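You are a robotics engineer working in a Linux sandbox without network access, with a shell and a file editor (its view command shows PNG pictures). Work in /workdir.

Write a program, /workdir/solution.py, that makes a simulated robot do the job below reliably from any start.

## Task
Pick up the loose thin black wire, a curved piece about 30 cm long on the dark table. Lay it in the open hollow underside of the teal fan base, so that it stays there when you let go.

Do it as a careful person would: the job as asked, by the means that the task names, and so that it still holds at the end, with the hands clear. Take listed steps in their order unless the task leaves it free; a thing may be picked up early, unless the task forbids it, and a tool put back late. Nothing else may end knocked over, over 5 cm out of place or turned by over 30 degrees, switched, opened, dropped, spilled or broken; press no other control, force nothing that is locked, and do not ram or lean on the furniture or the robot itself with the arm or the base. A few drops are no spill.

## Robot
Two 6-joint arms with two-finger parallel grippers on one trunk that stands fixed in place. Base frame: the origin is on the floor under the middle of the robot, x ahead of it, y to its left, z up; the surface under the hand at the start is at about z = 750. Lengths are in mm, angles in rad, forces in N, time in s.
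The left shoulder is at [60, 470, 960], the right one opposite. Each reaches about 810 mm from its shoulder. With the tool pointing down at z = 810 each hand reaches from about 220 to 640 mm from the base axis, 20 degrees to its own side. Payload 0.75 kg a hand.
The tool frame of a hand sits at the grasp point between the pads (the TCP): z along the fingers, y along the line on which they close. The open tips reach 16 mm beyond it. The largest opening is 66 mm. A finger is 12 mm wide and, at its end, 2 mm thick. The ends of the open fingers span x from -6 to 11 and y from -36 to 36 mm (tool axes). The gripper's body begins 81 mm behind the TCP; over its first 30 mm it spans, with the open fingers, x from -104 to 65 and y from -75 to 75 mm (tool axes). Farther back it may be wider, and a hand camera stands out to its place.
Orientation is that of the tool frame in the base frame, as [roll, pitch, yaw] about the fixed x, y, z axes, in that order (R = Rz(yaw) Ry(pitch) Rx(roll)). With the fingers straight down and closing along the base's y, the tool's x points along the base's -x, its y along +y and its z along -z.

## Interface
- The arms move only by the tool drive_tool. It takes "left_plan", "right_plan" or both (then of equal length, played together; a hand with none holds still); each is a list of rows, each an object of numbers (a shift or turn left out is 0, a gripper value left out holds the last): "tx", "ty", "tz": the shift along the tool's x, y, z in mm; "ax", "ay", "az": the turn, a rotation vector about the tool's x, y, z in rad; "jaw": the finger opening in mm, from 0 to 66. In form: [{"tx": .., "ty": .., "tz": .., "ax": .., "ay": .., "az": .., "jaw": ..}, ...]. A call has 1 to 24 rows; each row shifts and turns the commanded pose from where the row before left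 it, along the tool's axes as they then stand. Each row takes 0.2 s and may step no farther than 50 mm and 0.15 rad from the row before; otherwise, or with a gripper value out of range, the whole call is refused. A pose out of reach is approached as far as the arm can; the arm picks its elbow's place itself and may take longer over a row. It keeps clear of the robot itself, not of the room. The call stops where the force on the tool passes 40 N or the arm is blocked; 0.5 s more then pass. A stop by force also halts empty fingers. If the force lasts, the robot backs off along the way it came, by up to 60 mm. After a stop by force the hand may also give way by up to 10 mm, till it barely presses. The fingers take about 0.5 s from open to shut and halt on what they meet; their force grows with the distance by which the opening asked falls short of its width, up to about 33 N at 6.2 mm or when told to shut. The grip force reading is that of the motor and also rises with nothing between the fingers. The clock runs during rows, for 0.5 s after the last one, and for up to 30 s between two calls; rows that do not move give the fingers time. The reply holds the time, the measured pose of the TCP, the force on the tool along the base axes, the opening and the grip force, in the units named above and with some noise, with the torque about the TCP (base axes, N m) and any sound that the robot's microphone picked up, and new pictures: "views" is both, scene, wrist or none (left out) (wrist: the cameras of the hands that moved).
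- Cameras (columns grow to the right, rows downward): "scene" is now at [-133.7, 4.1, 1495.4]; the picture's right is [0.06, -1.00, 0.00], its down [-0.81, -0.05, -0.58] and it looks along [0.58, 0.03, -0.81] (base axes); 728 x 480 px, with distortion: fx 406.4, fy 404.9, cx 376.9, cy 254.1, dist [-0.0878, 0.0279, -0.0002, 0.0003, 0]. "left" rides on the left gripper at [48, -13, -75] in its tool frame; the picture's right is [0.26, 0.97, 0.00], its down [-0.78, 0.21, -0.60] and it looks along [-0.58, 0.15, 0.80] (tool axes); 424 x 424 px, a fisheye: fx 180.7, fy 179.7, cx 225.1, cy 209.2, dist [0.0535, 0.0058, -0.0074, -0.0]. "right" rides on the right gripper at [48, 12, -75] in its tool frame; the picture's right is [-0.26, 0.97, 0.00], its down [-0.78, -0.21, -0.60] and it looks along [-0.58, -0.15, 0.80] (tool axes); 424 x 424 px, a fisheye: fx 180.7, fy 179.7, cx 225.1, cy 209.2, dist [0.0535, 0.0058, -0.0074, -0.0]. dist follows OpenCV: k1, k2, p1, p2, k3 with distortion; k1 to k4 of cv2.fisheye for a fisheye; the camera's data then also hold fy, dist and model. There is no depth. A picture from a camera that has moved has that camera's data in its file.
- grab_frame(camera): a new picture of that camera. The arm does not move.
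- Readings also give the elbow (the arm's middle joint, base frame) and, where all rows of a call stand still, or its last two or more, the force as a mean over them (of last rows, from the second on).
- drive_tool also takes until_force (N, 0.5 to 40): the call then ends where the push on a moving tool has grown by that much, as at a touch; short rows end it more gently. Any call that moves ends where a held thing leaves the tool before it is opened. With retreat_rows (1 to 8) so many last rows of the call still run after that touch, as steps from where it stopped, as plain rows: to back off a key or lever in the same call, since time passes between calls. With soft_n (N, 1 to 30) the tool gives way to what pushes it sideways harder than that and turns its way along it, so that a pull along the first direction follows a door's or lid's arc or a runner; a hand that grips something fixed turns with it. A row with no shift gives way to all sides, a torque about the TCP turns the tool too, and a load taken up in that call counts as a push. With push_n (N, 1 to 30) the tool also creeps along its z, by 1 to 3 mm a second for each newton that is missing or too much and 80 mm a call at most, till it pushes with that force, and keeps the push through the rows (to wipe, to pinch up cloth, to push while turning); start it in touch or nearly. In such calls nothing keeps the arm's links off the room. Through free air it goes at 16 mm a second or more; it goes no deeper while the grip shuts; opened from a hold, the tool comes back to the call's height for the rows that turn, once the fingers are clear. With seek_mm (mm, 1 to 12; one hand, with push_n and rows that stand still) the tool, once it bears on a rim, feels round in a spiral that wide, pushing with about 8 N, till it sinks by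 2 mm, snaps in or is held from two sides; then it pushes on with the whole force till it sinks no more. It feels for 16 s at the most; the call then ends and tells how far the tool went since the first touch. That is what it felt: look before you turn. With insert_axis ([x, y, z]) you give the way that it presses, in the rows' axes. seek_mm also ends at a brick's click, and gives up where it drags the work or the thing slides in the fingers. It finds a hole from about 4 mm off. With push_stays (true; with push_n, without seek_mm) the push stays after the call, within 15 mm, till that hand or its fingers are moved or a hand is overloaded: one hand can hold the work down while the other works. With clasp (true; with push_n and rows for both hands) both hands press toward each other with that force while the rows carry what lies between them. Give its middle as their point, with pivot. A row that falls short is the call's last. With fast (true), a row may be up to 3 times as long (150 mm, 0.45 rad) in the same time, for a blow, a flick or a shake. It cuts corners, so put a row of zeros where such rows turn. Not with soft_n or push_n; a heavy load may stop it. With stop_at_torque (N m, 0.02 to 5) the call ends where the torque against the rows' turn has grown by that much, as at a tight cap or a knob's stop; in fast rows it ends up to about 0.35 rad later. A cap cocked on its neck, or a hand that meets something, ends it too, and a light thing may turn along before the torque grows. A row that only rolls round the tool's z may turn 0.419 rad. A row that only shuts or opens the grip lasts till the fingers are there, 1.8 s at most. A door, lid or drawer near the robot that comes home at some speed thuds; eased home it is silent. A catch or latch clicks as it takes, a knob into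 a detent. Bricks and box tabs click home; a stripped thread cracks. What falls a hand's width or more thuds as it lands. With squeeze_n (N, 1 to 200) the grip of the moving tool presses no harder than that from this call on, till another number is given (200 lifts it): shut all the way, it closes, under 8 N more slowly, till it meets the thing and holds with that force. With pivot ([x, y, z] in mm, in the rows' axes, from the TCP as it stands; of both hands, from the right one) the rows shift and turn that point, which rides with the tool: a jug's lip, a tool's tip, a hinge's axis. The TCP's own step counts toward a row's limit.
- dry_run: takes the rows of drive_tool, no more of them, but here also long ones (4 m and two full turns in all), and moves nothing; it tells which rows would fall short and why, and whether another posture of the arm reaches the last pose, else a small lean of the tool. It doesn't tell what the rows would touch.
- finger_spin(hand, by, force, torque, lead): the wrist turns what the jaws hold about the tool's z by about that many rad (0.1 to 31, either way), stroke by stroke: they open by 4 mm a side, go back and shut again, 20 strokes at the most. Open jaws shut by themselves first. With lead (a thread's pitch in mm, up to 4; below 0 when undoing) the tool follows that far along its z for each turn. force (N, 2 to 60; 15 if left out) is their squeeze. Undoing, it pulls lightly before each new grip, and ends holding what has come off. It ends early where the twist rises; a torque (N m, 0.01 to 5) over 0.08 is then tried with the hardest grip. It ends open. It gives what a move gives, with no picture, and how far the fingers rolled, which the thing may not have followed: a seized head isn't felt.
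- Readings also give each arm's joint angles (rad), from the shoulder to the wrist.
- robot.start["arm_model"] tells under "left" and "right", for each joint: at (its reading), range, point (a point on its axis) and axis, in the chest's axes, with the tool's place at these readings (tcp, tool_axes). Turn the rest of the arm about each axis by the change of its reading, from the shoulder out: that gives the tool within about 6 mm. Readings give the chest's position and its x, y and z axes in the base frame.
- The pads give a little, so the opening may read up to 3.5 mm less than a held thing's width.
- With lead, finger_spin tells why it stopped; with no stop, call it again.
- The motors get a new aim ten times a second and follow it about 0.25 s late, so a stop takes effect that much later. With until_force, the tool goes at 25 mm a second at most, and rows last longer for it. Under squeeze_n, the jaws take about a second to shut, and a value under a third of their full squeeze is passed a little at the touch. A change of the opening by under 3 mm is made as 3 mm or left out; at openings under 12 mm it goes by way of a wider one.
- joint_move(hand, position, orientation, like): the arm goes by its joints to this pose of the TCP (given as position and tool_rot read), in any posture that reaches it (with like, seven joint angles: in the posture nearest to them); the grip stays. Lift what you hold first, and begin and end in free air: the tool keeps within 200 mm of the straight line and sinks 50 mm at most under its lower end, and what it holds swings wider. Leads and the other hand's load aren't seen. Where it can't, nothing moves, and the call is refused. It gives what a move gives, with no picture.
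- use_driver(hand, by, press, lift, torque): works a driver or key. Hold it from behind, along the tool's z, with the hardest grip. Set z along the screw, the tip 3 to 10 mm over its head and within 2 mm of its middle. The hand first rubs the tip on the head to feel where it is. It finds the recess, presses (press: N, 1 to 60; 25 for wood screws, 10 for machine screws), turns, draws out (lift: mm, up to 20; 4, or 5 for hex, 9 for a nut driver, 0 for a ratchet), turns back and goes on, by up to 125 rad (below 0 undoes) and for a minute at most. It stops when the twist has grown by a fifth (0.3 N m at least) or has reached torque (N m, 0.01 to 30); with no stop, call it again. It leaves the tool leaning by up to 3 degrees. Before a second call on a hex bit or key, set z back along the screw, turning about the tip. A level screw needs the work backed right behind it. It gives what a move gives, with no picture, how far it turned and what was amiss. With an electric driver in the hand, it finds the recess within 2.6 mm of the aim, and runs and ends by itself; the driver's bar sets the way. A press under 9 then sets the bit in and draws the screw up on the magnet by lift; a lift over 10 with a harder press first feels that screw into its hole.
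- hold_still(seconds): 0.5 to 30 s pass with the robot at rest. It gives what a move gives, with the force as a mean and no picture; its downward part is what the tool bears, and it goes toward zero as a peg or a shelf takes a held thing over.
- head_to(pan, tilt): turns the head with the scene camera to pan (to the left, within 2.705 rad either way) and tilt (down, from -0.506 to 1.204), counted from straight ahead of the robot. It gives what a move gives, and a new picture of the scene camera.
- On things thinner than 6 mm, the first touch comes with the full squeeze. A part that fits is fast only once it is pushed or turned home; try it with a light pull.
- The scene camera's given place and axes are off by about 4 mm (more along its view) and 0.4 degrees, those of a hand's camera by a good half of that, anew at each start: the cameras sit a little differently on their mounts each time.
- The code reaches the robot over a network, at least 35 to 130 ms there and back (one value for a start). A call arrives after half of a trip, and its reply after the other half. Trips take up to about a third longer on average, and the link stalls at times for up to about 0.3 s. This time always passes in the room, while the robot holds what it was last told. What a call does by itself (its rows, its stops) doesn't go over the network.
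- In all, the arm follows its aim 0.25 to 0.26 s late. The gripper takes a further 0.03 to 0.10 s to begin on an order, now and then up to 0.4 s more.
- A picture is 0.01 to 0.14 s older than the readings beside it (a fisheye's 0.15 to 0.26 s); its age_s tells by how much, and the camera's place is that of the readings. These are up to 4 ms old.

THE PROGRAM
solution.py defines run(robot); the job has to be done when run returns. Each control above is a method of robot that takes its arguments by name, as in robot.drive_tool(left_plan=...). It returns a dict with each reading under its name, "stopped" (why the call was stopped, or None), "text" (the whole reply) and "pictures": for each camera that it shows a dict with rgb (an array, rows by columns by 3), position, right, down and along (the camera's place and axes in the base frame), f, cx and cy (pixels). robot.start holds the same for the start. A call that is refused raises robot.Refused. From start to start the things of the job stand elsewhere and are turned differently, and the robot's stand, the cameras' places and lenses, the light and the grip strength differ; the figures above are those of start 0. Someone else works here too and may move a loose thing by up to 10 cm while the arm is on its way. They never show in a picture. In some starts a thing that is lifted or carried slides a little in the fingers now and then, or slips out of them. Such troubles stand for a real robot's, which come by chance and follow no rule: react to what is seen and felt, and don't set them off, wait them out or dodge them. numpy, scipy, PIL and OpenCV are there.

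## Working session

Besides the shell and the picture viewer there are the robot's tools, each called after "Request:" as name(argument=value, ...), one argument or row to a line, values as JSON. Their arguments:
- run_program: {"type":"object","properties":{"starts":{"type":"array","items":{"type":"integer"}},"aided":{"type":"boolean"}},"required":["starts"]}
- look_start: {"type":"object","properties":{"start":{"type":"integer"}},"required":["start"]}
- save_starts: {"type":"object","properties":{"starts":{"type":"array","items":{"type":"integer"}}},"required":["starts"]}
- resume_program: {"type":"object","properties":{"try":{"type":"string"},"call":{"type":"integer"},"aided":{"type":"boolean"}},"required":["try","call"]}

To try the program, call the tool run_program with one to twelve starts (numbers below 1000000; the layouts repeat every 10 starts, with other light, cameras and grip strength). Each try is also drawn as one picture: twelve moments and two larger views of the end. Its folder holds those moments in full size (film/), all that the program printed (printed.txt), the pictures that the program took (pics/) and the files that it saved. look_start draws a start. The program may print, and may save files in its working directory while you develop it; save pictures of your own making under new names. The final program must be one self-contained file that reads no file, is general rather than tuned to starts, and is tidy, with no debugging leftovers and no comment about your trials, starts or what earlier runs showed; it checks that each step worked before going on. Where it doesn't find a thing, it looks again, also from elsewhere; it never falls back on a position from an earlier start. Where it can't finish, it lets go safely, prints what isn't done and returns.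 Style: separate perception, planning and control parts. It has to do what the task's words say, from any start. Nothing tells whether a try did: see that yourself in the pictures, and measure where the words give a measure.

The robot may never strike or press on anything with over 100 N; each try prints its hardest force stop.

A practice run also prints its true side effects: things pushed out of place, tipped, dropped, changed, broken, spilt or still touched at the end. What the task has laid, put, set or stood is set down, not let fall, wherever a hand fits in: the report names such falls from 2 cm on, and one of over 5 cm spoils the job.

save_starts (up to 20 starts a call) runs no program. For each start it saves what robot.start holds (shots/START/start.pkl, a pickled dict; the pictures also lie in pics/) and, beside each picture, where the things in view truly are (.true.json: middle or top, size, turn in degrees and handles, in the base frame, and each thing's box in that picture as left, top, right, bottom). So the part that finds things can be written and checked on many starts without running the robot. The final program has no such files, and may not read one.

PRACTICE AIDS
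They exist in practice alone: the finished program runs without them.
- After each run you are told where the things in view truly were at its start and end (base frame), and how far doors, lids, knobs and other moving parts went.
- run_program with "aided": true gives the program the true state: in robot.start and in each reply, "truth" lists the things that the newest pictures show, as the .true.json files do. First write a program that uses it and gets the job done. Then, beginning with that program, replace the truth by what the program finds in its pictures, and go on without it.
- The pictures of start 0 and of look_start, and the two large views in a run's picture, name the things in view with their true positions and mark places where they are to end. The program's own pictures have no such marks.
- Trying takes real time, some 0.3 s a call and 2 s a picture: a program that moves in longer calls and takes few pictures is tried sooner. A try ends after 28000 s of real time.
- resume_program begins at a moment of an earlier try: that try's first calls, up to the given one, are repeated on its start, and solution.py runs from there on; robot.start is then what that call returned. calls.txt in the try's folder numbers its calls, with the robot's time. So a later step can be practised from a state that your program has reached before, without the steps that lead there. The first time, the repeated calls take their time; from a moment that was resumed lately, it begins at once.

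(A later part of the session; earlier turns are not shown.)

```bash
cd /workdir; sed -n 420,910p solution.py
```

```text
    uneven = cv2.morphologyEx(level, cv2.MORPH_GRADIENT, disc) > 0.3
    flaws = valid & (~ground | (glint > 0.1 + 4.5 * np.median(np.abs(glint[ground]))))
    return ground, ~uneven & (cv2.dilate(flaws.astype(np.uint8), disc) == 0)


def heading_out(line):
    """The direction in which a line runs out at its last point."""
    return unit(line[-1] - line[max(len(line) - 6, 0)])


def joined(wires, gap):
    """Join strands that continue one another: a glint hides a short stretch of the wire."""
    wires = list(wires)
    while True:
        links = []
        for (i, first), (j, second) in combinations(enumerate(wires), 2):
            if max(first.contrast, second.contrast) > 2.2 * min(first.contrast, second.contrast):
                continue
            for a, b in product((first.line, first.line[::-1]), (second.line, second.line[::-1])):
                jump = b[-1] - a[-1]
                distance = np.linalg.norm(jump)
                in_line = min(heading_out(a) @ jump, -heading_out(b) @ jump) > 0.85 * distance - 2.0
                if distance < gap and in_line and heading_out(a) @ heading_out(b) < -0.5:
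                    links.append((distance, i, j, np.vstack([a, b[::-1]])))
        if not links:
            return wires
        _, i, j, line = min(links, key=lambda link: link[0])
        second, first = wires.pop(j), wires.pop(i)
        contrast = np.average([first.contrast, second.contrast], weights=[len(first.line), len(second.line)])
        wires.append(Wire(resample(line, 3.0), np.vstack([first.points, second.points]), contrast,
                          first.worth + second.worth))


def wires_on_table(view, low, high, cell):
    """Thin dark strands on the table between two corners, the most wire-like first.
    They are sought in a plan view with this cell size."""
    plan = grid(np.arange(low[0], high[0], cell), [0], [TABLE_Z + 1.0])[None] \
        + grid([0], np.arange(low[1], high[1], cell), [0])[:, None]
    pixels = view.project(plan).astype(np.float32)
    rgb = cv2.remap(view.rgb, pixels, None, cv2.INTER_CUBIC).clip(0, 255)
    valid = cv2.erode(cv2.remap(view.clear, pixels, None, cv2.INTER_NEAREST), np.ones((3, 3))) > 0
    ground, bare = table_ground(rgb, valid)
    contrast, noise = dark_ridges(rgb.mean(2), ground)

    def lift(cells):
        return np.column_stack([np.asarray(low[:2]) + cell * cells, np.full(len(cells), TABLE_Z + 1.0)])

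    weak = max(2.2 * noise, 0.03)
    wires = []
    for cells, line, depth in strands(without_rules(contrast * valid, weak, 230.0 / cell), weak, 1.7 * weak, 6.0):
        line = resample(lift(line), 3.0)
        length = length_of(line)
        bow = np.linalg.svd(line - line.mean(0), compute_uv=False)[1] / np.sqrt(len(line))
        if bow < 0.004 * length or length > 1.4 * WIRE_LENGTH:
            continue        # an edge or a seam of the table
        on_bare = bare[cells[:, 1].astype(int), cells[:, 0].astype(int)].mean()
        bushy = cell * len(cells) > 2.6 * length
        wires.append(Wire(line, lift(cells), depth, length * on_bare * (0.4 if bushy else 1.0)))
    return sorted(joined(wires, 32.0), key=lambda wire: -wire.worth * min(wire.contrast, 0.15))


def distance_to(wire, points):
    """How near a strand comes to these points, seen from above."""
    return cKDTree(wire.line[:, :2]).query(np.asarray(points)[:, :2])[0].min()


def likeness(wire):
    """How sure a strand is to be the wire: seams and scratches are fainter."""
    return min(wire.worth, 150.0) * (min(wire.contrast, 0.16) - 0.05)


def is_plain(wire):
    return likeness(wire) > 5.5 and wire.contrast > 0.095


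def likely_course(view, wires):
    """Where the wire may run on the table: the best strand, the like strands near it, and their
    ends carried on where they pass out of view. None if no strand is like a wire."""
    if not wires or wires[0].worth < 45.0 or wires[0].contrast < 0.07:
        return None
    best = wires[0]
    lines = [wire.line for wire in wires if wire.worth > 30.0 and wire.contrast > 0.65 * best.contrast
             and distance_to(wire, best.line) < 130.0]
    missing = np.clip(WIRE_LENGTH - sum(map(length_of, lines)), 0.0, 120.0)
    onward = [end[-1] + np.linspace(0.0, 0.6 * missing, 8)[:, None] * heading_out(end)
              for line in lines for end in (line, line[::-1])
              if not view.shows(end[-1:] + 15.0 * heading_out(end))[0]]
    return np.vstack(lines + onward)


def wire_shift(view, wire, place, reach, cell):
    """How far a view shows the traced wire from where it was taken to lie at this place.
    None if the view does not show that wire there."""
    found = [near.points for near in wires_on_table(view, place - reach - 20.0, place + reach + 20.0, cell)
             if near.contrast > 0.4 * wire.contrast]
    distance = np.linalg.norm(wire.line - place, axis=1)
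    expected = wire.line[(distance < reach) & view.shows(wire.line)]
    if not found or len(expected) < 10:
        return None
    found = np.vstack(found)
    tree, shift = cKDTree(found), np.zeros(3)
    distance = np.linalg.norm(expected - place, axis=1)
    for tolerance in (20.0, 14.0, 9.0, 6.0, 6.0):
        gap, index = tree.query(expected + shift)
        weight = (gap < tolerance) / (100.0 + distance ** 2)
        if not weight.any():
            return None
        shift = np.average(found[index] - expected, axis=0, weights=weight)
    return shift if np.mean(gap < 4.0 + 0.06 * distance) > 0.6 else None


def strand_at_tip(grey, pixel):
    """How plainly a thin dark strand starts at a fingertip in a picture of the hand's own camera:
    its mean contrast along the best track away from the tip."""
    half = 56
    column, row = np.round(pixel).astype(int)
    grey = grey[row - half:row + half, column - half:column + half]
    ridges = np.maximum(*(dark_ridges(grey, np.ones_like(grey), flank)[0] for flank in (3.0, 5.0)))
    rows = ndimage.maximum_filter1d(np.minimum(ridges, 0.2), 2, axis=1)[half - 8:half - 44:-1]
    best = np.where(np.abs(np.arange(2 * half) - half) < 14, 0.0, -np.inf)
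    for line in rows:
        best = ndimage.maximum_filter1d(best, 3) + line
    return best.max() / len(rows)


def darkened(before, after):
    """A grey picture of what is dark in the second of two views from one place, and was not
    in the first. The arm may have crept by a few pixels between them."""
    darkest = ndimage.minimum_filter(cv2.GaussianBlur(before.rgb.mean(2), (0, 0), 0.8), 7)
    return 100.0 * np.minimum((after.rgb.mean(2) + 10.0) / (darkest + 10.0), 1.0)


def view_past(picture, bodies):
    """A view with the robot's own parts marked as hiding the room."""
    view = View(picture)
    for corners in bodies:
        ahead = (corners - view.position) @ view.axes[2]
        if ahead.max() > 20.0:
            view.hide(corners)
    return view


def hand_offset(view, base, tip):
    """How the hand truly stands to the fan base, against its readings, from its own camera:
    a shift and a turn about the fingertips. None if the picture does not confirm the base."""
    def posed(x):
        return view.moved(tip, x[:3], Rotation.from_rotvec(x[3:] / 100.0).as_matrix()), base

    prior = np.array([0.15, 0.15, 0.25, 0.35, 0.35, 0.35])
    x, in_view, match = fit_contour(posed, np.zeros(6), prior, (22, 14, 8, 5, 3))
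    if in_view < 0.18 or match < 0.65 or np.linalg.norm(x[:3]) > 35.0 or np.linalg.norm(x[3:]) > 16.0:
        return None
    return x[:3], Rotation.from_rotvec(x[3:] / 100.0).as_matrix()


def hangs_over_rim(view, base, tip):
    """Whether the hand's camera shows a dark strand that runs out across the edge of the low wall."""
    offset = hand_offset(view, base, tip)
    if offset is not None:
        view = view.moved(tip, *offset)
    rim, wall = np.hsplit(resample(np.hstack(tray_rings(400)[:2, np.arange(-80, 80)]), 1.0), 2)
    band = base.place(rim + np.arange(1.5, 6.0)[:, None, None] * unit(wall - rim))
    green = np.log(view.sample(view.rgb[..., 1], view.project(band)) + 10.0)
    dips = (ndimage.grey_closing(green, (1, 9)) - green) * ndimage.minimum_filter1d(view.shows(band), 17, axis=1)
    track = dips[0]
    for row in dips[1:]:
        track = np.minimum(ndimage.maximum_filter1d(track, 5), row)
    return track.max() > 0.18


# ======================================================================================
# Planning
# ======================================================================================
# A pose is a row of six numbers: the fingertips' place, the horizontal vector by which the hand
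# leans from upright (its length is the angle), and the hand's yaw. Paths run straight between poses.

FINGERS_DOWN = np.diag([-1.0, 1.0, -1.0])


def leaning(lean):
    return Rotation.from_rotvec(np.column_stack([-lean[:, 1], lean[:, 0], np.zeros(len(lean))]))


def tool_frames(poses):
    """The TCPs and the tool axes (as columns) of these poses."""
    poses = np.atleast_2d(poses)
    axes = (leaning(poses[:, 3:5]) * Rotation.from_rotvec(poses[:, 5:] * UP)).as_matrix() @ FINGERS_DOWN
    return poses[:, :3] - TIP * axes[:, :, 2], axes


def between(first, last, count):
    """count poses after first, up to last; the new axis comes before the last one."""
    share = np.arange(1, count + 1)[:, None] / count
    return first[..., None, :] * (1 - share) + last[..., None, :] * share


class Kinematics:
    """One arm: a turning shoulder, two links and a spherical wrist."""

    def __init__(self, start, hand):
        model = start["arm_model"][hand]
        points = np.array(model["point"], float)
        upper = points[3] - points[1]
        self.shoulder = points[1] + start["chest position"]
        self.upper = np.linalg.norm(upper)
        self.fore = np.linalg.norm(points[5] - points[3])
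        self.hand = np.linalg.norm(np.array(model["tcp"]) - points[5])
        slope = np.arctan2(np.cross(UP, upper) @ model["axis"][1], upper[2])
        self.steepest = model["range"][1][1] + slope - model["at"][1]
        self.most_bend, self.most_roll = model["range"][5][1], model["range"][6][1]

    def solve(self, tcp, axes):
        wrist = tcp - self.hand * axes[:, :, 2]
        x, y, z = (wrist - self.shoulder).T
        heading, span = np.arctan2(y, x), np.sqrt(x * x + y * y + z * z)
        slope = np.arctan2(np.hypot(x, y), z) - np.arccos(np.clip(
            (self.upper ** 2 + span ** 2 - self.fore ** 2) / (2 * self.upper * span), -1, 1))
        elbow = self.shoulder + self.upper * np.column_stack(
            [np.sin(slope) * np.cos(heading), np.sin(slope) * np.sin(heading), np.cos(slope)])
        fore = unit(wrist - elbow)
        level = np.column_stack([-np.sin(heading), np.cos(heading), np.zeros(len(heading))])
        hinge = unit(np.cross(fore, axes[:, :, 2]))

        def angle(a, b, about):
            return np.arctan2(np.sum(np.cross(a, b) * about, 1), np.sum(a * b, 1))

        return dict(wrist=wrist, elbow=elbow, heading=heading, span=span, slope=slope,
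                    twist=angle(level, hinge, fore), bend=angle(fore, axes[:, :, 2], hinge),
                    roll=angle(hinge, axes[:, :, 1], axes[:, :, 2]))

    def strain(self, poses):
        """By how much (roughly in mm) each pose lies outside what the arm reaches with ease.
        Near full stretch the joints' friction reads as a large force, so that is left out."""
        arm = self.solve(*tool_frames(poses))
        wound = np.abs(arm["heading"] - np.atleast_2d(poses)[:, 5])
        excess = [arm["span"] - (self.upper + self.fore - 32.0), 170.0 - arm["span"],
                  300.0 * (arm["slope"] - (self.steepest - 0.08)),
                  100.0 * (arm["bend"] - (self.most_bend - 0.3)), 100.0 * (0.25 - arm["bend"]),
                  100.0 * (np.abs(arm["twist"]) - 1.2),
                  100.0 * (np.maximum(np.abs(arm["roll"]), wound) - (self.most_roll - 0.25))]
        return np.maximum(excess, 0.0).sum(0)

    def stretch(self, poses):
        """By how much the arm is longer than it need be to move smoothly."""
        return np.maximum(self.solve(*tool_frames(poses))["span"] - 0.89 * (self.upper + self.fore), 0.0)

    def pose_of(self, tcp, axes):
        back = -axes[:, 2]
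        lean = unit(back[:2]) * np.arccos(np.clip(back[2], -1, 1))
        upright = leaning(lean[None]).as_matrix()[0].T @ axes @ FINGERS_DOWN
        arm = self.solve(tcp[None], axes[None])
        wound = arm["heading"][0] - arm["roll"][0]
        yaw = wound + wrapped(np.arctan2(upright[1, 0], upright[0, 0]) - wound)
        return np.array([*(tcp + TIP * axes[:, 2]), *lean, yaw])

    def heading_to(self, place):
        return np.arctan2(place[1] - self.shoulder[1], place[0] - self.shoulder[0])


def wrapped(angle):
    return (angle + np.pi) % (2.0 * np.pi) - np.pi


class Clearance:
    """How far the hand keeps from the fan base."""
    CELL, HALF = 4.0, 240.0

    def __init__(self):
        surface = [grid(*(np.arange(low, high, 3.0) for low, high in SWITCH))]
        tray = tray_rings(300)
        for rings in (np.concatenate([tray, tray[-1:] * [0, 0, 1]]), neck_rings(100)):
            surface += [between(a, b, 40).reshape(-1, 3) for a, b in zip(rings[:-1], rings[1:])] + [rings[0]]
        free = np.ones((int(2 * self.HALF / self.CELL) + 1,) * 3, bool)
        free[self.cells(np.vstack(surface))] = False
        self.field = (ndimage.distance_transform_edt(free) * self.CELL).astype(np.float32)
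        skins = []
        for box, spare in HAND:
            points = grid(*(np.linspace(low, high, int((high - low) / 18.0) + 2) for low, high in box))
            skin = points[((points == box[:, 0]) | (points == box[:, 1])).any(1)]
            skins.append(np.column_stack([skin, np.full(len(skin), spare)]))
        self.skin, self.spare = np.vstack(skins)[:, :3], np.vstack(skins)[:, 3]

    def cells(self, local):
        index = np.rint((np.clip(local, -self.HALF, self.HALF) + self.HALF) / self.CELL).astype(int)
        return index[..., 0], index[..., 1], index[..., 2]

    def of_points(self, base, points):
        return self.field[self.cells(base.local(points))]

    def hand_points(self, poses):
        tcp, axes = tool_frames(poses)
        return tcp[:, None] + self.skin @ axes.transpose(0, 2, 1)

    def of_hand(self, base, kinematics, poses):
        arm = kinematics.solve(*tool_frames(poses))
        forearm = self.of_points(base, between(arm["elbow"], arm["wrist"], 8)).min(1) - 45.0
        return np.minimum((self.of_points(base, self.hand_points(poses)) + self.spare).min(1), forearm)


def minimise(cost, centre, spread, rounds=14, count=160):
    """Cross-entropy search. cost takes rows of unknowns; returns the best row and its cost."""
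    random = np.random.default_rng(0)
    rows = np.vstack([centre, centre + spread * random.standard_normal((2 * count, len(centre)))])
    for _ in range(rounds):
        costs = cost(rows)
        best = rows[np.argsort(costs)[:count // 8]]
        scatter = 1.8 * np.cov(best.T) + np.diag((0.01 * np.asarray(spread)) ** 2)
        rows = np.vstack([best, random.multivariate_normal(best.mean(0), scatter, count)])
    return best[0], costs.min()


# The fingertips' way into the hollow: places (ahead of the fan base's middle, to its left, above
# the table), each with the slack by which it may give way to reach and clearance. The heights
# grow by the given share of the length that hangs from the fingers.
LAY_STOPS = np.array([
    [[64.0, 0.0, 150.0], [14.0, 5.0, 4.0]],      # the hanging wire has passed over the rim
    [[70.0, 0.0, 55.0], [3.0, 3.0, 2.0]],        # its ends hang just above the hollow's floor
    [[68.0, 0.0, 66.0], [6.0, 6.0, 4.0]],        # they have settled behind the switch
    [[64.0, 0.0, 66.0], [10.0, 10.0, 4.5]]])     # the whole wire lies in the hollow
# A hand that cannot get behind the switch comes straight down over the trough in front of it.
# Ends that caught behind the switch would tip the rest of the wire out over the low rim.
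TROUGH_STOPS = np.array([
    LAY_STOPS[0],
    [[100.0, 0.0, 55.0], [3.0, 3.0, 2.0]],
    [[111.0, 0.0, 62.0], [2.0, 4.0, 4.0]],
    [[98.0, 0.0, 66.0], [3.0, 8.0, 4.5]]])
HANG_SHARES = np.array([1.0, 1.0, 0.5, 0.0])
SWITCH_FRONT = 101.0
OVER_HOLLOW = np.array([120.0, 52.0])            # the farthest that a stop may give way

# hang: the longer length of wire from the fingers; tail: 1 if the shorter one leaves them in the
# direction of the hand's yaw, else -1.
Grip = namedtuple("Grip", "pose hang tail")


class LayPlan(namedtuple("LayPlan", "poses clearance strain cost")):
    def is_safe(self):
        return self.clearance >= 15.0 and self.strain <= 10.0


def plan_lay(base, kinematics, clearance, hang, tail):
    """The poses that lower the hanging wire into the hollow, with the hand leaning and turned
    so that it keeps clear of the rim and within the arm's reach."""
    heading = kinematics.heading_to(base.spot(*LAY_STOPS[-1, 0]))

    def posed(rows):
        return np.column_stack([base.spot(*rows[:, :3].T).T, rows[:, 3:]])

    def measures(ways):
        poses = ways.reshape(-1, 6)
        return (clearance.of_hand(base, kinematics, poses).reshape(len(ways), -1).min(1),
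                kinematics.strain(poses).reshape(len(ways), -1).max(1))

    def hazard(ways):
        gap, strain = measures(ways)
        return np.maximum([32.0, 22.0, 18.0] - gap[:, None], 0.0) @ [2.0, 4.0, 30.0] + 10.0 * strain

    def settle(stops, stop, yaw, guess, neighbours, **effort):
        """The best row for one stop, given the rows of the stops next to it."""
        place, slack = stops[stop]
        place = place + hang * HANG_SHARES[stop] * UP

        def cost(rows):
            poses = posed(rows)
            total = (hazard(poses[:, None]) + np.sum(((rows[:, :3] - place) / slack) ** 2, 1)
                     + 6.0 * np.sum(rows[:, 3:5] ** 2, 1) + 6.0 * (rows[:, 5] - yaw) ** 2
                     + 0.3 * kinematics.stretch(poses)
                     + 20.0 * np.maximum(np.abs(rows[:, :2]) - OVER_HOLLOW, 0.0).sum(1))
            for other in neighbours:
                total += hazard(between(poses, posed(other[None]), 6)[:, :-1])
                total += 20.0 * np.sum((rows[:, 3:] - other[3:]) ** 2, 1)
            return total

        start = np.array([*(place + slack * [1.5, 0.0, 2.5]), *guess])
        return minimise(cost, start, np.array([*2 * slack, 0.3, 0.3, 0.4]), **effort)

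    def outward(yaw):
        """A short tail sticks out sideways. It must land neither in the neck nor beyond the low rim."""
        return tail * np.cos(yaw - base.yaw)

    # The fingers close across the tray, so that the wire curls across it too.
    last, ends = len(LAY_STOPS) - 1, []
    for flip in (0.0, np.pi):
        yaw = heading + wrapped(base.yaw + flip - heading)
        stops = LAY_STOPS.copy()
        stops[:, 0, 0] += np.clip(hang - WIRE_LENGTH / 2.0, 0.0, 60.0) * (0.12 - 0.22 * outward(yaw))
        ends.append((*settle(stops, last, yaw, [0.0, 0.0, yaw], [], rounds=24, count=280), yaw, stops))
    row, total, yaw, stops = min(ends, key=lambda end: end[1])
    if row[0] > SWITCH_FRONT:
        stops = TROUGH_STOPS
        row, total = settle(stops, last, yaw, row[3:], [], rounds=24, count=280)
        total += 40.0 + 30.0 * outward(yaw)
    rows = [row]
    for stop in range(last - 1, -1, -1):
        rows.insert(0, settle(stops, stop, yaw, rows[0][3:], rows[:1])[0])
    for stop in (2, 1, 0):
        rows[stop], least = settle(stops, stop, yaw, rows[stop][3:], rows[max(stop - 1, 0):stop] + [rows[stop + 1]])
        total += least
    poses = posed(np.array(rows))
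    gap, strain = measures(between(poses[:-1], poses[1:], 6).reshape(1, -1, 6))
    return LayPlan(poses, gap[0], strain[0], total)


def plan_carry(first, last, hang, base, kinematics, clearance):
    """The poses that bring the hanging wire over the hollow: straight, or round the high rim."""
    ways = [np.array([last])]
    for side in (-185.0, 185.0):
        beside = 0.3 * first + 0.7 * last
        beside[:3] = base.spot(70.0, side, last[2] - TABLE_Z)
        ways.append(np.array([beside, last]))

    def cost(way):
        poses = between(np.vstack([first, way[:-1]]), way, 24).reshape(-1, 6)
        gap = clearance.of_points(base, poses[:, None, :3] - np.array([[hang], [hang - 40.0]]) * UP).min()
        return (length_of(np.vstack([first, way])[:, :3]) + 30.0 * max(35.0 - gap, 0.0)
                + 20.0 * kinematics.strain(poses).max())

    return min(ways, key=cost)


def course_of(line):
    """The arc length and the direction at each point of a wire's line."""
    arc = np.concatenate([[0.0], np.cumsum(np.linalg.norm(np.diff(line, axis=0), axis=1))])
    along = ndimage.gaussian_filter1d(np.gradient(line, axis=0), 2.0, axis=0, mode="nearest")
    return arc, np.arctan2(along[:, 1], along[:, 0])


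def plan_grips(wire, base, kinematics, clearance, tail_costs):
    """Ways to pinch the wire as near its middle as there is room for, the best first."""
    arc, direction = course_of(wire.line)
    unseen = max(WIRE_LENGTH - arc[-1], 0.0)
    grips, costs = [], []
    for index in np.flatnonzero((arc > 8.0) & (arc < arc[-1] - 8.0))[::2]:
        place, along = wire.line[index], direction[index]
        heading = kinematics.heading_to(place)
        hang = max(arc[index], arc[-1] - arc[index]) + unseen
        for flip in (0.0, np.pi):
            yaw = heading + wrapped(along + flip - heading)
            tail = 1 if (arc[index] > arc[-1] / 2.0) == (flip == 0.0) else -1
            for lean in (0.0, -0.2, 0.2, -0.4, 0.4):      # only along the wire: both tips stay down
                pose = np.array([*place[:2], TABLE_Z, lean * np.cos(along), lean * np.sin(along), yaw])
                grips.append(Grip(pose, hang, tail))
                costs.append(0.5 * hang + 60.0 * abs(lean) + 2.0 * abs(yaw - heading) + tail_costs[tail])
    if not grips:
        return []
    poses = np.array([grip.pose for grip in grips])
    way = np.stack([backed_off(poses, distance) for distance in (0.0, 30.0, 60.0, 110.0, 160.0)], 1).reshape(-1, 6)
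    gap = clearance.of_hand(base, kinematics, way).reshape(len(poses), -1).min(1)
    strain = kinematics.strain(way).reshape(len(poses), -1).max(1)
    plate_gap = poses[:, 0] + 60.0 * poses[:, 3] - (kinematics.shoulder[0] + PLATE_AHEAD)
    costs = costs + 3.0 * np.maximum(32.0 - gap, 0.0) + 3.0 * np.maximum(PLATE_ROOM - plate_gap, 0.0) + 5.0 * strain
    return [grips[k] for k in np.argsort(costs) if gap[k] > 18.0 and strain[k] < 12.0]


def corrected(poses, offset, kinematics):
    """The poses to command so that a hand which stands off its readings truly takes these."""
    shift, turn = offset
    return [kinematics.pose_of(pose[:3] - shift - TIP * axes[:, 2], axes)
            for pose, axes in zip(poses, turn.T @ tool_frames(poses)[1])]


def backed_off(poses, distance):
    """The poses drawn back along the fingers."""
    result = np.array(poses, float)
    result[..., :3] -= distance * tool_frames(poses)[1][:, :, 2].reshape(result[..., :3].shape)
    return result


def plan_survey(points, eye, base, kinematics, clearance, tried):
    """A pose from which the hand's camera sees these points of the table past its fingers,
    unlike the poses tried already. eye is that camera's view in tool axes."""
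    middle = 0.5 * (points.min(0) + points.max(0))
    heading = kinematics.heading_to(middle)
    poses = np.array([[middle[0] + ahead * np.cos(yaw), middle[1] + ahead * np.sin(yaw), TABLE_Z + height,
                       lean * np.cos(yaw), lean * np.sin(yaw), yaw]
                      for yaw in heading + np.linspace(-2.4, 2.4, 25) for ahead in np.arange(-40.0, 161.0, 25.0)
                      for height in (140.0, 180.0, 220.0, 260.0) for lean in (0.0, 0.3)])
    tcp, axes = tool_frames(poses)
    seen = (points[None, ::3] - tcp[:, None]) @ axes
    margin = eye.sample(ndimage.distance_transform_edt(np.pad(eye.clear, 1))[1:-1, 1:-1], eye.project(seen))
    plate_gap = poses[:, 0] - (kinematics.shoulder[0] + PLATE_AHEAD)
    costs = (6.0 * np.maximum(32.0 - margin, 0.0).mean(1) + 0.1 * np.linalg.norm(seen - eye.position, axis=2).mean(1)
             + 3.0 * np.abs(poses[:, 5] - heading) + 10.0 * np.linalg.norm(poses[:, 3:5], axis=1)
             + 5.0 * kinematics.strain(poses) + np.maximum(PLATE_ROOM - plate_gap, 0.0)
             + 5.0 * np.maximum(55.0 - clearance.of_hand(base, kinematics, poses), 0.0))
    for pose in tried:
        costs += 25.0 * np.maximum(0.7 - np.abs(poses[:, 5] - pose[5]), 0.0)
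    return poses[costs.argmin()]


# ======================================================================================
```

```bash
cd /workdir; sed -n 910,1414p solution.py
```

```text
# ======================================================================================
# Control
# ======================================================================================

TRAVEL_HEIGHT = 260.0
SIGHT_OPENING = 34.0         # the hand's camera sees the wire between the fingers
TOUCH_OPENING = 18.0         # both fingertips get down to the table even if the hand is a little askew
PINCH_OPENING = 1.35         # a full squeeze can press the wire into a pad, where it then clings
RELEASE_OPENING = 16.0
FIRM, EMPTY, SHUT = 0.9, 0.35, 12.0      # grip forces in N


class Setback(Exception):
    """A step has failed. The job can be taken up again."""


class Slip(Setback):
    """The wire has left the fingers."""


class NotDone(Exception):
    """The job cannot go on."""


class Rig:
    """The robot with its newest readings, and its cameras."""

    def __init__(self, robot):
        self.robot = robot
        self.readings = dict(robot.start)
        self.arms = {hand: Arm(self, hand) for hand in ("left", "right")}

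    def call(self, control, **arguments):
        reply = getattr(self.robot, control)(**arguments)
        self.readings.update(reply)
        return reply

    def look(self, camera):
        """A new view, with the robot's own parts masked."""
        picture = self.call("grab_frame", camera=camera)["pictures"][camera]
        bodies = []
        for hand, arm in self.arms.items():
            bodies += arm.finger_corners() + (arm.own_corners() if hand == camera else arm.link_corners())
        shoulder = self.arms["left"].kinematics.shoulder
        bodies += [grid([-300, shoulder[0] + PLATE_AHEAD], [y, y + 100], [shoulder[2] - PLATE_BELOW])
                   for y in range(-700, 700, 100)]
        return view_past(picture, bodies)

    def face(self, place):
        """Turn the head toward a place on the table."""
        x, y, z = np.array([*place[:2], TABLE_Z]) - self.robot.start["pictures"]["scene"]["position"]
        self.call("head_to", pan=float(np.arctan2(y, x)),
                  tilt=float(np.clip(np.arctan2(-z, np.hypot(x, y)), 0.3, 1.15)))


class Arm:
    """Moves one hand through poses."""

    def __init__(self, rig, hand):
        self.rig, self.hand = rig, hand
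        self.kinematics = Kinematics(rig.readings, hand)
        tcp, axes = self.frame()
        own_view = view_past(rig.readings["pictures"][hand], self.finger_corners() + self.own_corners())
        self.eye = own_view.moved(tcp, -tcp, axes.T)

    def reading(self, name):
        return np.array(self.rig.readings[f"{self.hand}_{name}"], float)

    def frame(self):
        return self.reading("position"), Rotation.from_euler("xyz", self.reading("tool_rot")).as_matrix()

    def pose(self):
        return self.kinematics.pose_of(*self.frame())

    def finger_corners(self):
        tcp, axes = self.frame()
        return [tcp + corners @ axes.T for corners in finger_bodies(float(self.reading("width")))]

    def own_corners(self):
        """What of the hand, apart from the fingers, shows in its own camera."""
        tcp, axes = self.frame()
        return [tcp + grid([-110, 20], [y, y + 50], [-110, -62]) @ axes.T for y in (-75, -25, 25)]

    def link_corners(self):
        """The hand and the arm's links as other cameras see them."""
        tcp, axes = self.frame()
        cube = grid([-48, 48], [-48, 48], [-48, 48])
        shoulder, elbow = self.kinematics.shoulder, self.reading("elbow")
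        wrist = tcp - self.kinematics.hand * axes[:, 2]
        return ([tcp + grid(*(box + [-8, 8])) @ axes.T for box, _ in HAND[3:]]
                + [np.vstack([cube + elbow, cube + wrist]), np.vstack([cube + elbow, cube + shoulder]),
                   shoulder + grid([-110, 110], [-110, 110], [-PLATE_BELOW, 30])])

    def drive(self, rows, **options):
        """Returns why the call was stopped, or None."""
        return self.rig.call("drive_tool", **{f"{self.hand}_plan": rows}, **options)["stopped"]

    def rows_through(self, poses):
        tcps, axes = tool_frames(np.vstack([self.pose(), poses]))
        rows = []
        for k in range(len(poses)):
            shift = (tcps[k + 1] - tcps[k]) @ axes[k]
            spin = Rotation.from_matrix(axes[k].T @ axes[k + 1]).as_rotvec()
            rows.append(dict(zip(("tx", "ty", "tz", "ax", "ay", "az"), map(float, [*shift, *spin]))))
        return rows

    def can_pass(self, goals):
        """Whether the arm can go through these poses, clear of the robot's own body."""
        poses = between(np.vstack([self.pose(), goals[:-1]]), np.array(goals), 6).reshape(-1, 6)
        return "fall short" not in self.rig.robot.dry_run(**{f"{self.hand}_plan": self.rows_through(poses)})["text"]

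    def move(self, goal, step=30.0, turn=0.11, within=25.0, jaw=None, stops=0):
        """Go straight to a pose. The soft joints fall short of a command, so the rest of the way
        is sent again. More than the given number of stops, or staying far off, is a setback."""
        for _ in range(5 + stops):
            here = self.pose()
            count = 1 + int(max(np.linalg.norm(goal[:3] - here[:3]) / step, np.linalg.norm(goal[3:] - here[3:]) / turn))
            rows = self.rows_through(between(here, goal, count)[:24])
            if jaw is not None:
                rows[0]["jaw"], jaw = float(jaw), None
            stopped = self.drive(rows)
            if stopped and "left the tool" in stopped:      # also told when the fingers only settle
                squeeze = self.squeeze()
                if squeeze < EMPTY or squeeze > SHUT and self.tips_look_bare():
                    raise Slip("the wire slipped out of the fingers")
            elif stopped:
                stops -= 1
                if stops < 0:
                    raise Setback(f"the {self.hand} arm was stopped ({stopped})")
            off = self.pose() - goal
            if np.linalg.norm(off[:3]) < within and np.linalg.norm(off[3:]) < 0.04 + within / 200.0:
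                return
        if np.linalg.norm(off[:3]) > within + 20.0:
            raise Setback(f"the {self.hand} hand did not reach its goal")

    def at_height(self, height, pose=None):
        pose = np.array(self.pose() if pose is None else pose)
        pose[2] = TABLE_Z + height
        return pose

    def travel(self, goal, jaw=None):
        """Take the hand to a pose by way of a height that clears everything on the table."""
        height = max(TRAVEL_HEIGHT, goal[2] - TABLE_Z)
        if self.pose()[2] < TABLE_Z + TRAVEL_HEIGHT - 25.0:
            self.move(self.at_height(TRAVEL_HEIGHT), within=40.0, stops=2)
        self.move(self.at_height(height, goal), step=38.0, turn=0.13, within=40.0, jaw=jaw, stops=1)
        if goal[2] < TABLE_Z + height:
            self.move(goal)

    def park(self, height=310.0):
        """Take the hand out of the head camera's view of the table."""
        shoulder = self.kinematics.shoulder
        rest = np.array([shoulder[0] + 300.0, 1.05 * shoulder[1], TABLE_Z + height, 0.0, 0.0, 0.0])
        if np.linalg.norm(self.pose()[:3] - rest[:3]) > 70.0:
            self.travel(rest)

    def open_to(self, opening):
        for _ in range(3):
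            self.drive([{"jaw": float(opening)}] + [{}] * 3)
            if self.reading("width") > opening - 5.0:
                return
        raise NotDone("the fingers do not open")

    def shut(self):
        self.drive([{"jaw": 0.0}] * 4)

    def touch_table(self):
        """Feel down along the fingers; False if they meet something else or nothing.
        The joints' friction can read like a light touch, so a high stop is tried with more force."""
        for force in (4.0, 11.0, 11.0):
            before = self.pose()[2]
            touched = self.drive([{"tz": 3.0}] * 8, until_force=force)
            height = self.pose()[2]
            if touched and (height < TABLE_Z + 3.0 or force > 4.0 and before - height < 2.0):
                return height < TABLE_Z + 10.0
        return False

    def pinch(self):
        """Close the fingers on the wire; False if it is not between them. They stop up to a
        millimetre off what is asked, so they close anew until they press it."""
        for opening in np.linspace(11.0, 7.0, 7):
            self.drive([{"jaw": PINCH_OPENING}] * 4)
            width, force = self.reading("width"), self.reading("grip_force")
            if force > SHUT and width < 0.5:
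                self.shut()
                return True
            if force < FIRM and width < PINCH_OPENING - 0.25:
                return False
            if force > FIRM and (width < 2.2 or opening < 9.0):      # two strands are thicker
                return True
            self.drive([{"jaw": float(opening)}] * 3)
        return False

    def squeeze(self):
        """The mean force of the grip, which is next to nothing when a light pinch is empty."""
        forces = []
        for _ in range(3):
            shut = self.reading("grip_force") > SHUT and self.reading("width") < 0.5
            self.drive([{"jaw": 0.0} if shut else {}])
            forces.append(self.reading("grip_force"))
        return np.mean(forces)

    def strand_at_tips(self, grey):
        """How plainly this picture of its own camera shows a strand at either fingertip."""
        reach = float(self.reading("width")) / 2.0
        return max(strand_at_tip(grey, self.eye.project([6.0, y, TIP])) for y in (-reach, reach))

    def tips_look_bare(self):
        return self.strand_at_tips(self.rig.look(self.hand).rgb.mean(2)) < 0.15

    def wire_clings(self):
        """Whether the wire hangs on one of the slightly open fingers: it then moves with that
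        finger as they open wider."""
        before = self.rig.look(self.hand)
        self.open_to(50.0)
        return self.strand_at_tips(darkened(before, self.rig.look(self.hand))) > 0.105


ATTEMPTS = 7
TABLE_CORNERS = (170.0, -700.0), (760.0, 700.0)
TABLE_PLACES = [(430.0, 100.0), (430.0, -250.0), (430.0, 420.0), (620.0, 0.0)]      # where the head looks
NEAR_PLACES = [(300.0, 200.0), (300.0, -50.0), (320.0, 420.0), (500.0, 330.0), (480.0, -80.0)]   # and a hand


class Job:
    """Finds, picks up and lays in the wire, and checks each of these steps."""

    def __init__(self, robot):
        self.rig = Rig(robot)
        self.clearance = Clearance()
        self.arm = self.base = self.tail_costs = None
        self.grip = None            # how the wire is pinched, while the fingers hold it
        self.way_out = []           # the poses by which the hand came into a narrow place
        self.trail = None           # where the wire has lain or may have fallen
        self.blanks = []            # where the fingers found no wire

    def do(self):
        trouble = None
        for _ in range(ATTEMPTS):
            try:
                self.withdraw()
                self.find_base()
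                if self.grip is None:
                    self.choose_arm()
                    self.pick_up(self.find_wire())
                self.lay_in()
                self.inspect()
                return
            except Setback as setback:
                trouble = setback
                print(f"Trying again: {setback}.")
                if isinstance(setback, Slip) and self.grip is not None:
                    self.grip, self.trail = None, resample(np.array([self.grip.pose, self.arm.pose()])[:, :3], 40.0)
        raise NotDone(trouble)

    # ---- Looking ---------------------------------------------------------------------

    def find_base(self):
        for arm in self.rig.arms.values():
            if arm is self.arm and self.grip is not None:
                arm.park(self.grip.hang + 170.0)
            else:
                arm.park()
        for place in TABLE_PLACES:
            self.rig.face(place)
            self.base = find_base(self.rig.look("scene"))
            if self.base is not None:
                return
        raise NotDone("the fan base is not to be seen")

    def base_has_moved(self, view):
        """Whether a picture of the head camera speaks against the fan base's known pose."""
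        if not faces_base(view, self.base):
            return False
        seen, match = track_base(view, self.base)
        return match < 0.6 or np.abs(seen.place(RIM) - self.base.place(RIM)).max() > 15.0

    def choose_arm(self):
        """Take the arm on the fan base's side, or the other one if that cannot reach into it."""
        for arm in sorted(self.rig.arms.values(), key=lambda arm: -self.base.y * arm.kinematics.shoulder[1]):
            plans = {tail: plan_lay(self.base, arm.kinematics, self.clearance, 0.62 * WIRE_LENGTH, tail)
                     for tail in (1, -1)}
            if any(plan.is_safe() for plan in plans.values()):
                least = min(plan.cost for plan in plans.values())
                self.arm = arm
                self.tail_costs = {tail: min(plan.cost - least, 25.0) for tail, plan in plans.items()}
                return
        raise NotDone("no hand can reach into the fan base's hollow")

    def strands_in(self, camera, low, high, cell):
        view = self.rig.look(camera)
        for part in (TRAY, NECK):
            view.hide(self.base.place(part))
        return view, list(filter(self.may_be_wire, wires_on_table(view, low, high, cell)))

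    def may_be_wire(self, wire):
        """Seams and the rims of other things show like short pieces of the wire, so these count
        only near where it has been."""
        near = self.trail is None or distance_to(wire, self.trail) < 120.0
        return wire.worth > 200.0 or near and all(distance_to(wire, [blank]) > 12.0 for blank in self.blanks)

    def courses(self):
        """Points of the table that are worth a look with the hand's camera, the likeliest first."""
        for place in TABLE_PLACES:
            self.arm.park()
            self.rig.face(place)
            course = likely_course(*self.strands_in("scene", *TABLE_CORNERS, 1.8))
            if course is not None:
                yield course
        for x, y, *_ in NEAR_PLACES if self.trail is None else resample(self.trail, 130.0):
            yield grid(x + np.linspace(-70, 70, 5), y + np.linspace(-90, 90, 5), [TABLE_Z])

    def find_wire(self):
        """Search till the wire is plain to see. A crumpled one may show only in pieces: then the
        likeliest piece will do."""
        pieces = []
        for course in self.courses():
            pieces += self.trace(course)
            plain = list(filter(is_plain, pieces))
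            if plain:
                return max(plain, key=lambda wire: length_of(wire.line))
        if not pieces:
            raise NotDone("the wire is not to be seen on the table")
        return max(pieces, key=likeness)

    def trace(self, course):
        """Follow up a course with the hand's camera, till the whole wire is seen.
        Returns the strands that are like it."""
        pieces, tried = [], []
        while course is not None and len(tried) < 4:
            tried.append(plan_survey(course, self.arm.eye, self.base, self.arm.kinematics, self.clearance, tried))
            self.arm.travel(tried[-1], jaw=66.0)
            middle = course.mean(0)
            view, wires = self.strands_in(self.arm.hand, middle - 280.0, middle + 280.0, 1.2)
            wires.sort(key=likeness, reverse=True)
            pieces += [wire for wire in wires if likeness(wire) > 2.2 and wire.worth > 40.0]
            course = likely_course(view, wires)
            if any(is_plain(wire) and length_of(wire.line) > 0.9 * WIRE_LENGTH for wire in pieces):
                break
        return pieces

    # ---- Picking up ------------------------------------------------------------------

    def choose_grip(self, wire):
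        grips = plan_grips(wire, self.base, self.arm.kinematics, self.clearance, self.tail_costs)
        for grip in grips[:60:3]:
            deeper = grip.pose - [4.0, 0.0, 6.0, 0.0, 0.0, 0.0]
            if self.arm.can_pass([self.arm.at_height(TRAVEL_HEIGHT, grip.pose), backed_off(deeper, 110.0), deeper]):
                return grip
        self.blanks.append(wire.line[len(wire.line) // 2])
        raise Setback("the hand finds no room to grip the wire")

    def pick_up(self, wire):
        arm = self.arm
        self.trail = wire.line
        grip = self.choose_grip(wire)
        pose = grip.pose.copy()
        arm.travel(backed_off(pose, 150.0), jaw=SIGHT_OPENING)
        if self.base_has_moved(self.rig.look("scene")):
            raise Setback("the fan base has been moved")
        self.way_out = [backed_off(pose, 150.0)]
        for _ in range(4):
            for distance, cell in ((60.0, 0.9), (20.0, 0.7)):
                arm.move(backed_off(pose, distance), step=15.0, within=6.0, jaw=SIGHT_OPENING)
                shift = wire_shift(self.rig.look(arm.hand), wire, pose[:3], 85.0, cell)
                if shift is None:
                    raise Setback("the wire is not where it was seen")
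                wire = wire._replace(line=wire.line + shift)
                pose[:3] += shift
            if self.lift_off(pose):
                break
        else:
            self.blanks.append(pose[:3])
            raise Setback("the fingers get no hold of the wire")
        self.grip = grip._replace(pose=pose)
        arm.move(backed_off(pose, 70.0), step=10.0)
        self.way_out = []
        arm.move(arm.at_height(grip.hang + 140.0), step=25.0)
        view = self.rig.look("scene")
        squeeze = arm.squeeze()
        if squeeze < EMPTY or squeeze > SHUT and wire_shift(view, wire, wire.line.mean(0), 200.0, 1.8) is not None:
            raise Slip("the wire stayed behind")
        if self.base_has_moved(view):
            raise Setback("the fan base has been moved")

    def lift_off(self, pose):
        """Pinch the wire and lift it a little. If it is not held firmly, put it down again and
        end open above it."""
        arm = self.arm
        arm.move(backed_off(pose, 12.0), step=8.0, within=4.0, jaw=TOUCH_OPENING)
        pinched = arm.touch_table() and arm.pinch()
        with suppress(Slip):
            arm.move(backed_off(pose, 28.0), step=6.0, within=12.0)
            if pinched and arm.squeeze() > 0.8 * FIRM:
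                return True
        arm.move(backed_off(pose, 12.0), step=8.0, within=6.0)
        arm.open_to(RELEASE_OPENING)
        arm.move(backed_off(pose, 60.0), step=15.0, within=6.0)
        if not arm.wire_clings():
            return False
        arm.shut()
        return True

    # ---- Laying in -------------------------------------------------------------------

    def lay_in(self):
        arm, kinematics = self.arm, self.arm.kinematics
        plan = plan_lay(self.base, kinematics, self.clearance, self.grip.hang, self.grip.tail)
        if not plan.is_safe():
            raise Setback("the hand cannot reach into the hollow")
        for pose in plan_carry(arm.pose(), plan.poses[0], self.grip.hang, self.base, kinematics, self.clearance):
            arm.move(pose, step=22.0, turn=0.09, stops=1)
        way = self.approach(plan.poses)
        for _ in range(6):
            if self.set_down(way):
                return
            arm.shut()          # a squeeze lets the wire spring off the pad that it clings to
            way = way[-4:]
        raise NotDone("the wire clings to a finger")

    def approach(self, stops):
        """Come down over the hollow till the hand's camera has confirmed where it is.
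        Returns the rest of the way, corrected for how the hand truly stands."""
        arm, kinematics = self.arm, self.arm.kinematics
        self.way_out = [stops[0]]
        offset = hand_offset(self.sight(), self.base, arm.pose()[:3])
        way = between(stops[1:-1], stops[2:], 3).reshape(-1, 6)
        pose = stops[1] if offset is None else corrected(stops[1:2], offset, kinematics)[0]
        for k, gap in enumerate(self.clearance.of_hand(self.base, kinematics, way[:3])):
            arm.move(pose, step=12.0, turn=0.05, within=10.0)
            self.way_out.append(pose)
            view = self.sight()
            offset = hand_offset(view, self.base, arm.pose()[:3])
            if offset is not None:
                return corrected(way[k:], offset, kinematics)
            if gap < 55.0 or faces_base(view, self.base):
                break
            pose = way[k]
        raise Setback("the fan base is not where it was seen")

    def sight(self):
        """A view from the hand, with a check that the fingers still hold the wire."""
        if self.arm.squeeze() < EMPTY and self.arm.tips_look_bare():
            raise Slip("the wire slipped out of the fingers")
        return self.rig.look(self.arm.hand)

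    def set_down(self, way):
        """Lower the wire along these poses, let go and come up a little. Returns whether the wire
        has left the fingers."""
        arm, depth = self.arm, len(self.way_out) + len(way) - 4
        with suppress(Slip):
            for pose in way:
                arm.move(pose, step=6.0, turn=0.03, within=9.0)
                self.way_out.append(pose)
        arm.open_to(RELEASE_OPENING)
        self.grip = None
        self.withdraw(depth)
        return not arm.wire_clings()

    def inspect(self):
        """Get clear, and check from the hand and from the head that none of the wire has come out
        over the rim."""
        middle = self.base.spot(60.0, 0.0, 0.0)
        self.trail = self.base.place(RIM)
        hangs_out = hangs_over_rim(self.rig.look(self.arm.hand), self.base, self.arm.pose()[:3])
        wires = self.strands_in(self.arm.hand, middle - 240.0, middle + 240.0, 1.2)[1]
        self.withdraw()
        self.arm.park()
        wires += self.strands_in("scene", middle - 300.0, middle + 300.0, 1.8)[1]
        for wire in filter(is_plain, wires):
            if distance_to(wire, self.base.place(RIM)) < 45.0:
                self.trail = wire.line
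                raise Setback("the wire has not stayed in the hollow")
        if hangs_out:
            raise NotDone("a piece too short to be gripped hangs over the rim")

    # ---- Getting clear ---------------------------------------------------------------

    def withdraw(self, left=0):
        """Leave a narrow place by the way in, till so many of its poses are left."""
        while len(self.way_out) > left:
            self.arm.move(self.way_out[-1], step=8.0, turn=0.04, within=12.0, stops=3)
            self.way_out.pop()

    def give_up(self):
        """Get clear, and put back on the table what the fingers still hold."""
        self.withdraw()
        if self.grip is not None:
            arm, grip = self.arm, self.grip
            arm.move(arm.at_height(grip.hang + 150.0), stops=2)
            arm.move(arm.at_height(grip.hang + 150.0, grip.pose), step=22.0, stops=2)
            arm.move(backed_off(grip.pose, 18.0), step=12.0, within=8.0, stops=1)
            arm.open_to(SIGHT_OPENING)
        if self.arm is not None:
            self.arm.park()


def run(robot):
    job = Job(robot)
    try:
        job.do()
    except (NotDone, robot.Refused) as reason:
        print(f"Not done: the wire is not known to lie in the fan base, because {reason}.")
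        with suppress(Setback, NotDone, robot.Refused):
            job.give_up()
```

```bash
cd /workdir; ls runs | tail -30; ls runs/030* | head -40; sed -n 1,45p runs/030_start100/calls.txt 2>/dev/null | cut -c1-200; cat tmp/dev.py
```

```text
029_start110
029_start111
029_start112
029_start113
029_start114
029_start115
029_start116
029_start117
029_start118
029_start119
030_start100
030_start104
030_start112
030_start114
030_start116
030_start24
030_start54
030_start94
031_start100
031_start101
031_start102
031_start103
031_start105
031_start107
031_start108
031_start109
032_start100
032_start107
032_start111
032_start94
runs/030_start100:
calls.txt
film
film.png
log.txt
look01.pkl
look02.pkl
look03.pkl
look04.pkl
look05.pkl
look06.pkl
look07.pkl
look08.pkl
look09.pkl
look10.pkl
look11.pkl
look12.pkl
look13.pkl
look14.pkl
look15.pkl
look16.pkl
look17.pkl
look18.pkl
look19.pkl
look20.pkl
look21.pkl
look22.pkl
look23.pkl
look24.pkl
look25.pkl
look26.pkl
look27.pkl
look28.pkl
look29.pkl
look30.pkl
look31.pkl
look32.pkl
look33.pkl
look34.pkl
look35.pkl
1 1.8 s drive_tool
2 5.4 s drive_tool
3 6.7 s head_to
4 6.8 s grab_frame
5 16.9 s head_to
6 17.3 s grab_frame
7 20.1 s drive_tool
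8 21.3 s drive_tool
9 21.4 s grab_frame
10 22.0 s dry_run
11 22.1 s dry_run
12 23.2 s drive_tool
13 26.8 s drive_tool
14 28.4 s drive_tool
15 28.5 s grab_frame
16 30.5 s drive_tool
17 30.6 s grab_frame
18 31.9 s drive_tool
19 32.0 s grab_frame
20 33.1 s drive_tool
21 34.7 s drive_tool
22 37.1 s drive_tool
23 38.5 s drive_tool
24 39.9 s drive_tool
25 41.3 s drive_tool
26 43.2 s drive_tool
27 44.8 s drive_tool
28 45.8 s drive_tool
29 46.8 s drive_tool
30 48.8 s drive_tool
31 50.2 s drive_tool
32 51.0 s drive_tool
33 51.1 s grab_frame
34 54.2 s drive_tool
35 55.6 s drive_tool
36 59.8 s drive_tool
37 60.9 s head_to
38 61.0 s grab_frame
39 72.2 s head_to
40 72.3 s grab_frame
41 74.3 s head_to
42 74.5 s grab_frame
43 76.9 s head_to
44 77.0 s grab_frame
45 79.1 s head_to


# ---- DEV hooks
import sys as _sys
_n=[0];_T={};_print=print;_log=open('log.txt','w',buffering=1)
def print(*a):
    _print(*a,file=_log)
    if str(a[0]).startswith(('Not done','Trying')): _print(*a)
def show(view,wires,base,extra=None):
    im=(255*(view.rgb/255)**.7).astype(np.uint8);im[view.clear==0]=(im[view.clear==0]*[.6,.6,1]).astype(np.uint8)
    for k,w in enumerate(wires[:4]): cv2.polylines(im,[(view.project(w.line)+[3,3]).astype(np.int32)],False,(255,0,0) if k==0 else (255,255,0),1)
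    if base is not None:
        for a in view.project(base.place(base_contour(view,base)[0])): cv2.circle(im,tuple(np.clip(a,-999,999).astype(int)),1,(255,0,255),-1)
    _n[0]+=1;cv2.imwrite(f'dbg{_n[0]:02d}.png',im[...,::-1])
    if wires: print('WIRES',_n[0],[f"{length_of(w.line):.0f}/{w.worth:.0f}/{w.contrast:.2f}" for w in wires[:4]])
_call=Rig.call
def _logged(self,control,**a):
    r=_call(self,control,**a)
    for t in (self.robot.start.get('truth') or [])+(r.get('truth') or []):
        if t['name']=='fan base': _T['b']=t
    if control=='drive_tool':
        h='left' if 'left_plan' in a else 'right'
        print(f"  t={r['time_s']:.1f} {h[0]} n={len(a[h+'_plan'])} {np.round(self.arms[h].pose(),2).tolist()} F={r[h+'_ft_force']} w={r[h+'_width']} g={r[h+'_grip_force']}",('STOP '+r['stopped']) if r['stopped'] else '',[l for l in r['text'].split('\n') if 'sound' in l or 'heard' in l or 'short' in l] or '')
    if control=='grab_frame':
        _T['k']=_T.get('k',0)+1
        import pickle
        pickle.dump(({k:v for k,v in self.readings.items() if k not in('pictures','text')},r['pictures'],r.get('truth')),open(f"look{_T['k']:02d}.pkl",'wb'))
        for t in r.get('truth') or []:
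            if t['name']=='black wire' and 'b' in _T:
                b=_T['b'];Q=Rotation.from_euler('z',b['yaw'],degrees=True).as_matrix();f=lambda P:np.round((np.array(P)-[*b['centre'][:2],750])@Q).astype(int).tolist()
                print('TRUE look',_T['k'],a['camera'],t['centre'],'local',f(t['centre']),f(t['corners']),t['top_z']-750,'base',b['centre'],b['yaw'])
    return r
Rig.call=_logged
def _wrap(cls,name,after=None,before=None):
    old=getattr(cls,name)
    def new(self,*a,**k):
        if before: before(self,*a)
        r=old(self,*a,**k)
        if after: after(self,r,*a)
        return r
    setattr(cls,name,new)
_wrap(Job,'choose_grip',lambda s,g,*a:print('GRIP',np.round(g.pose,2),g[1:],s.tail_costs))
_wrap(Arm,'squeeze',lambda s,r:print('squeeze',s.reading('width'),r))
_wrap(Arm,'strand_at_tips',lambda s,r,*a:print('CHECK tips',round(r,3)))
_wrap(Arm,'open_to',None,lambda s,o:o==RELEASE_OPENING and s.rig.look(s.hand))
_hand_offset=hand_offset
def hand_offset(*a):
    o=_hand_offset(*a)
    print("OFFSET", o and (np.round(o[0], 1), np.round(Rotation.from_matrix(o[1]).as_rotvec(degrees=True), 1)))
    return o
```

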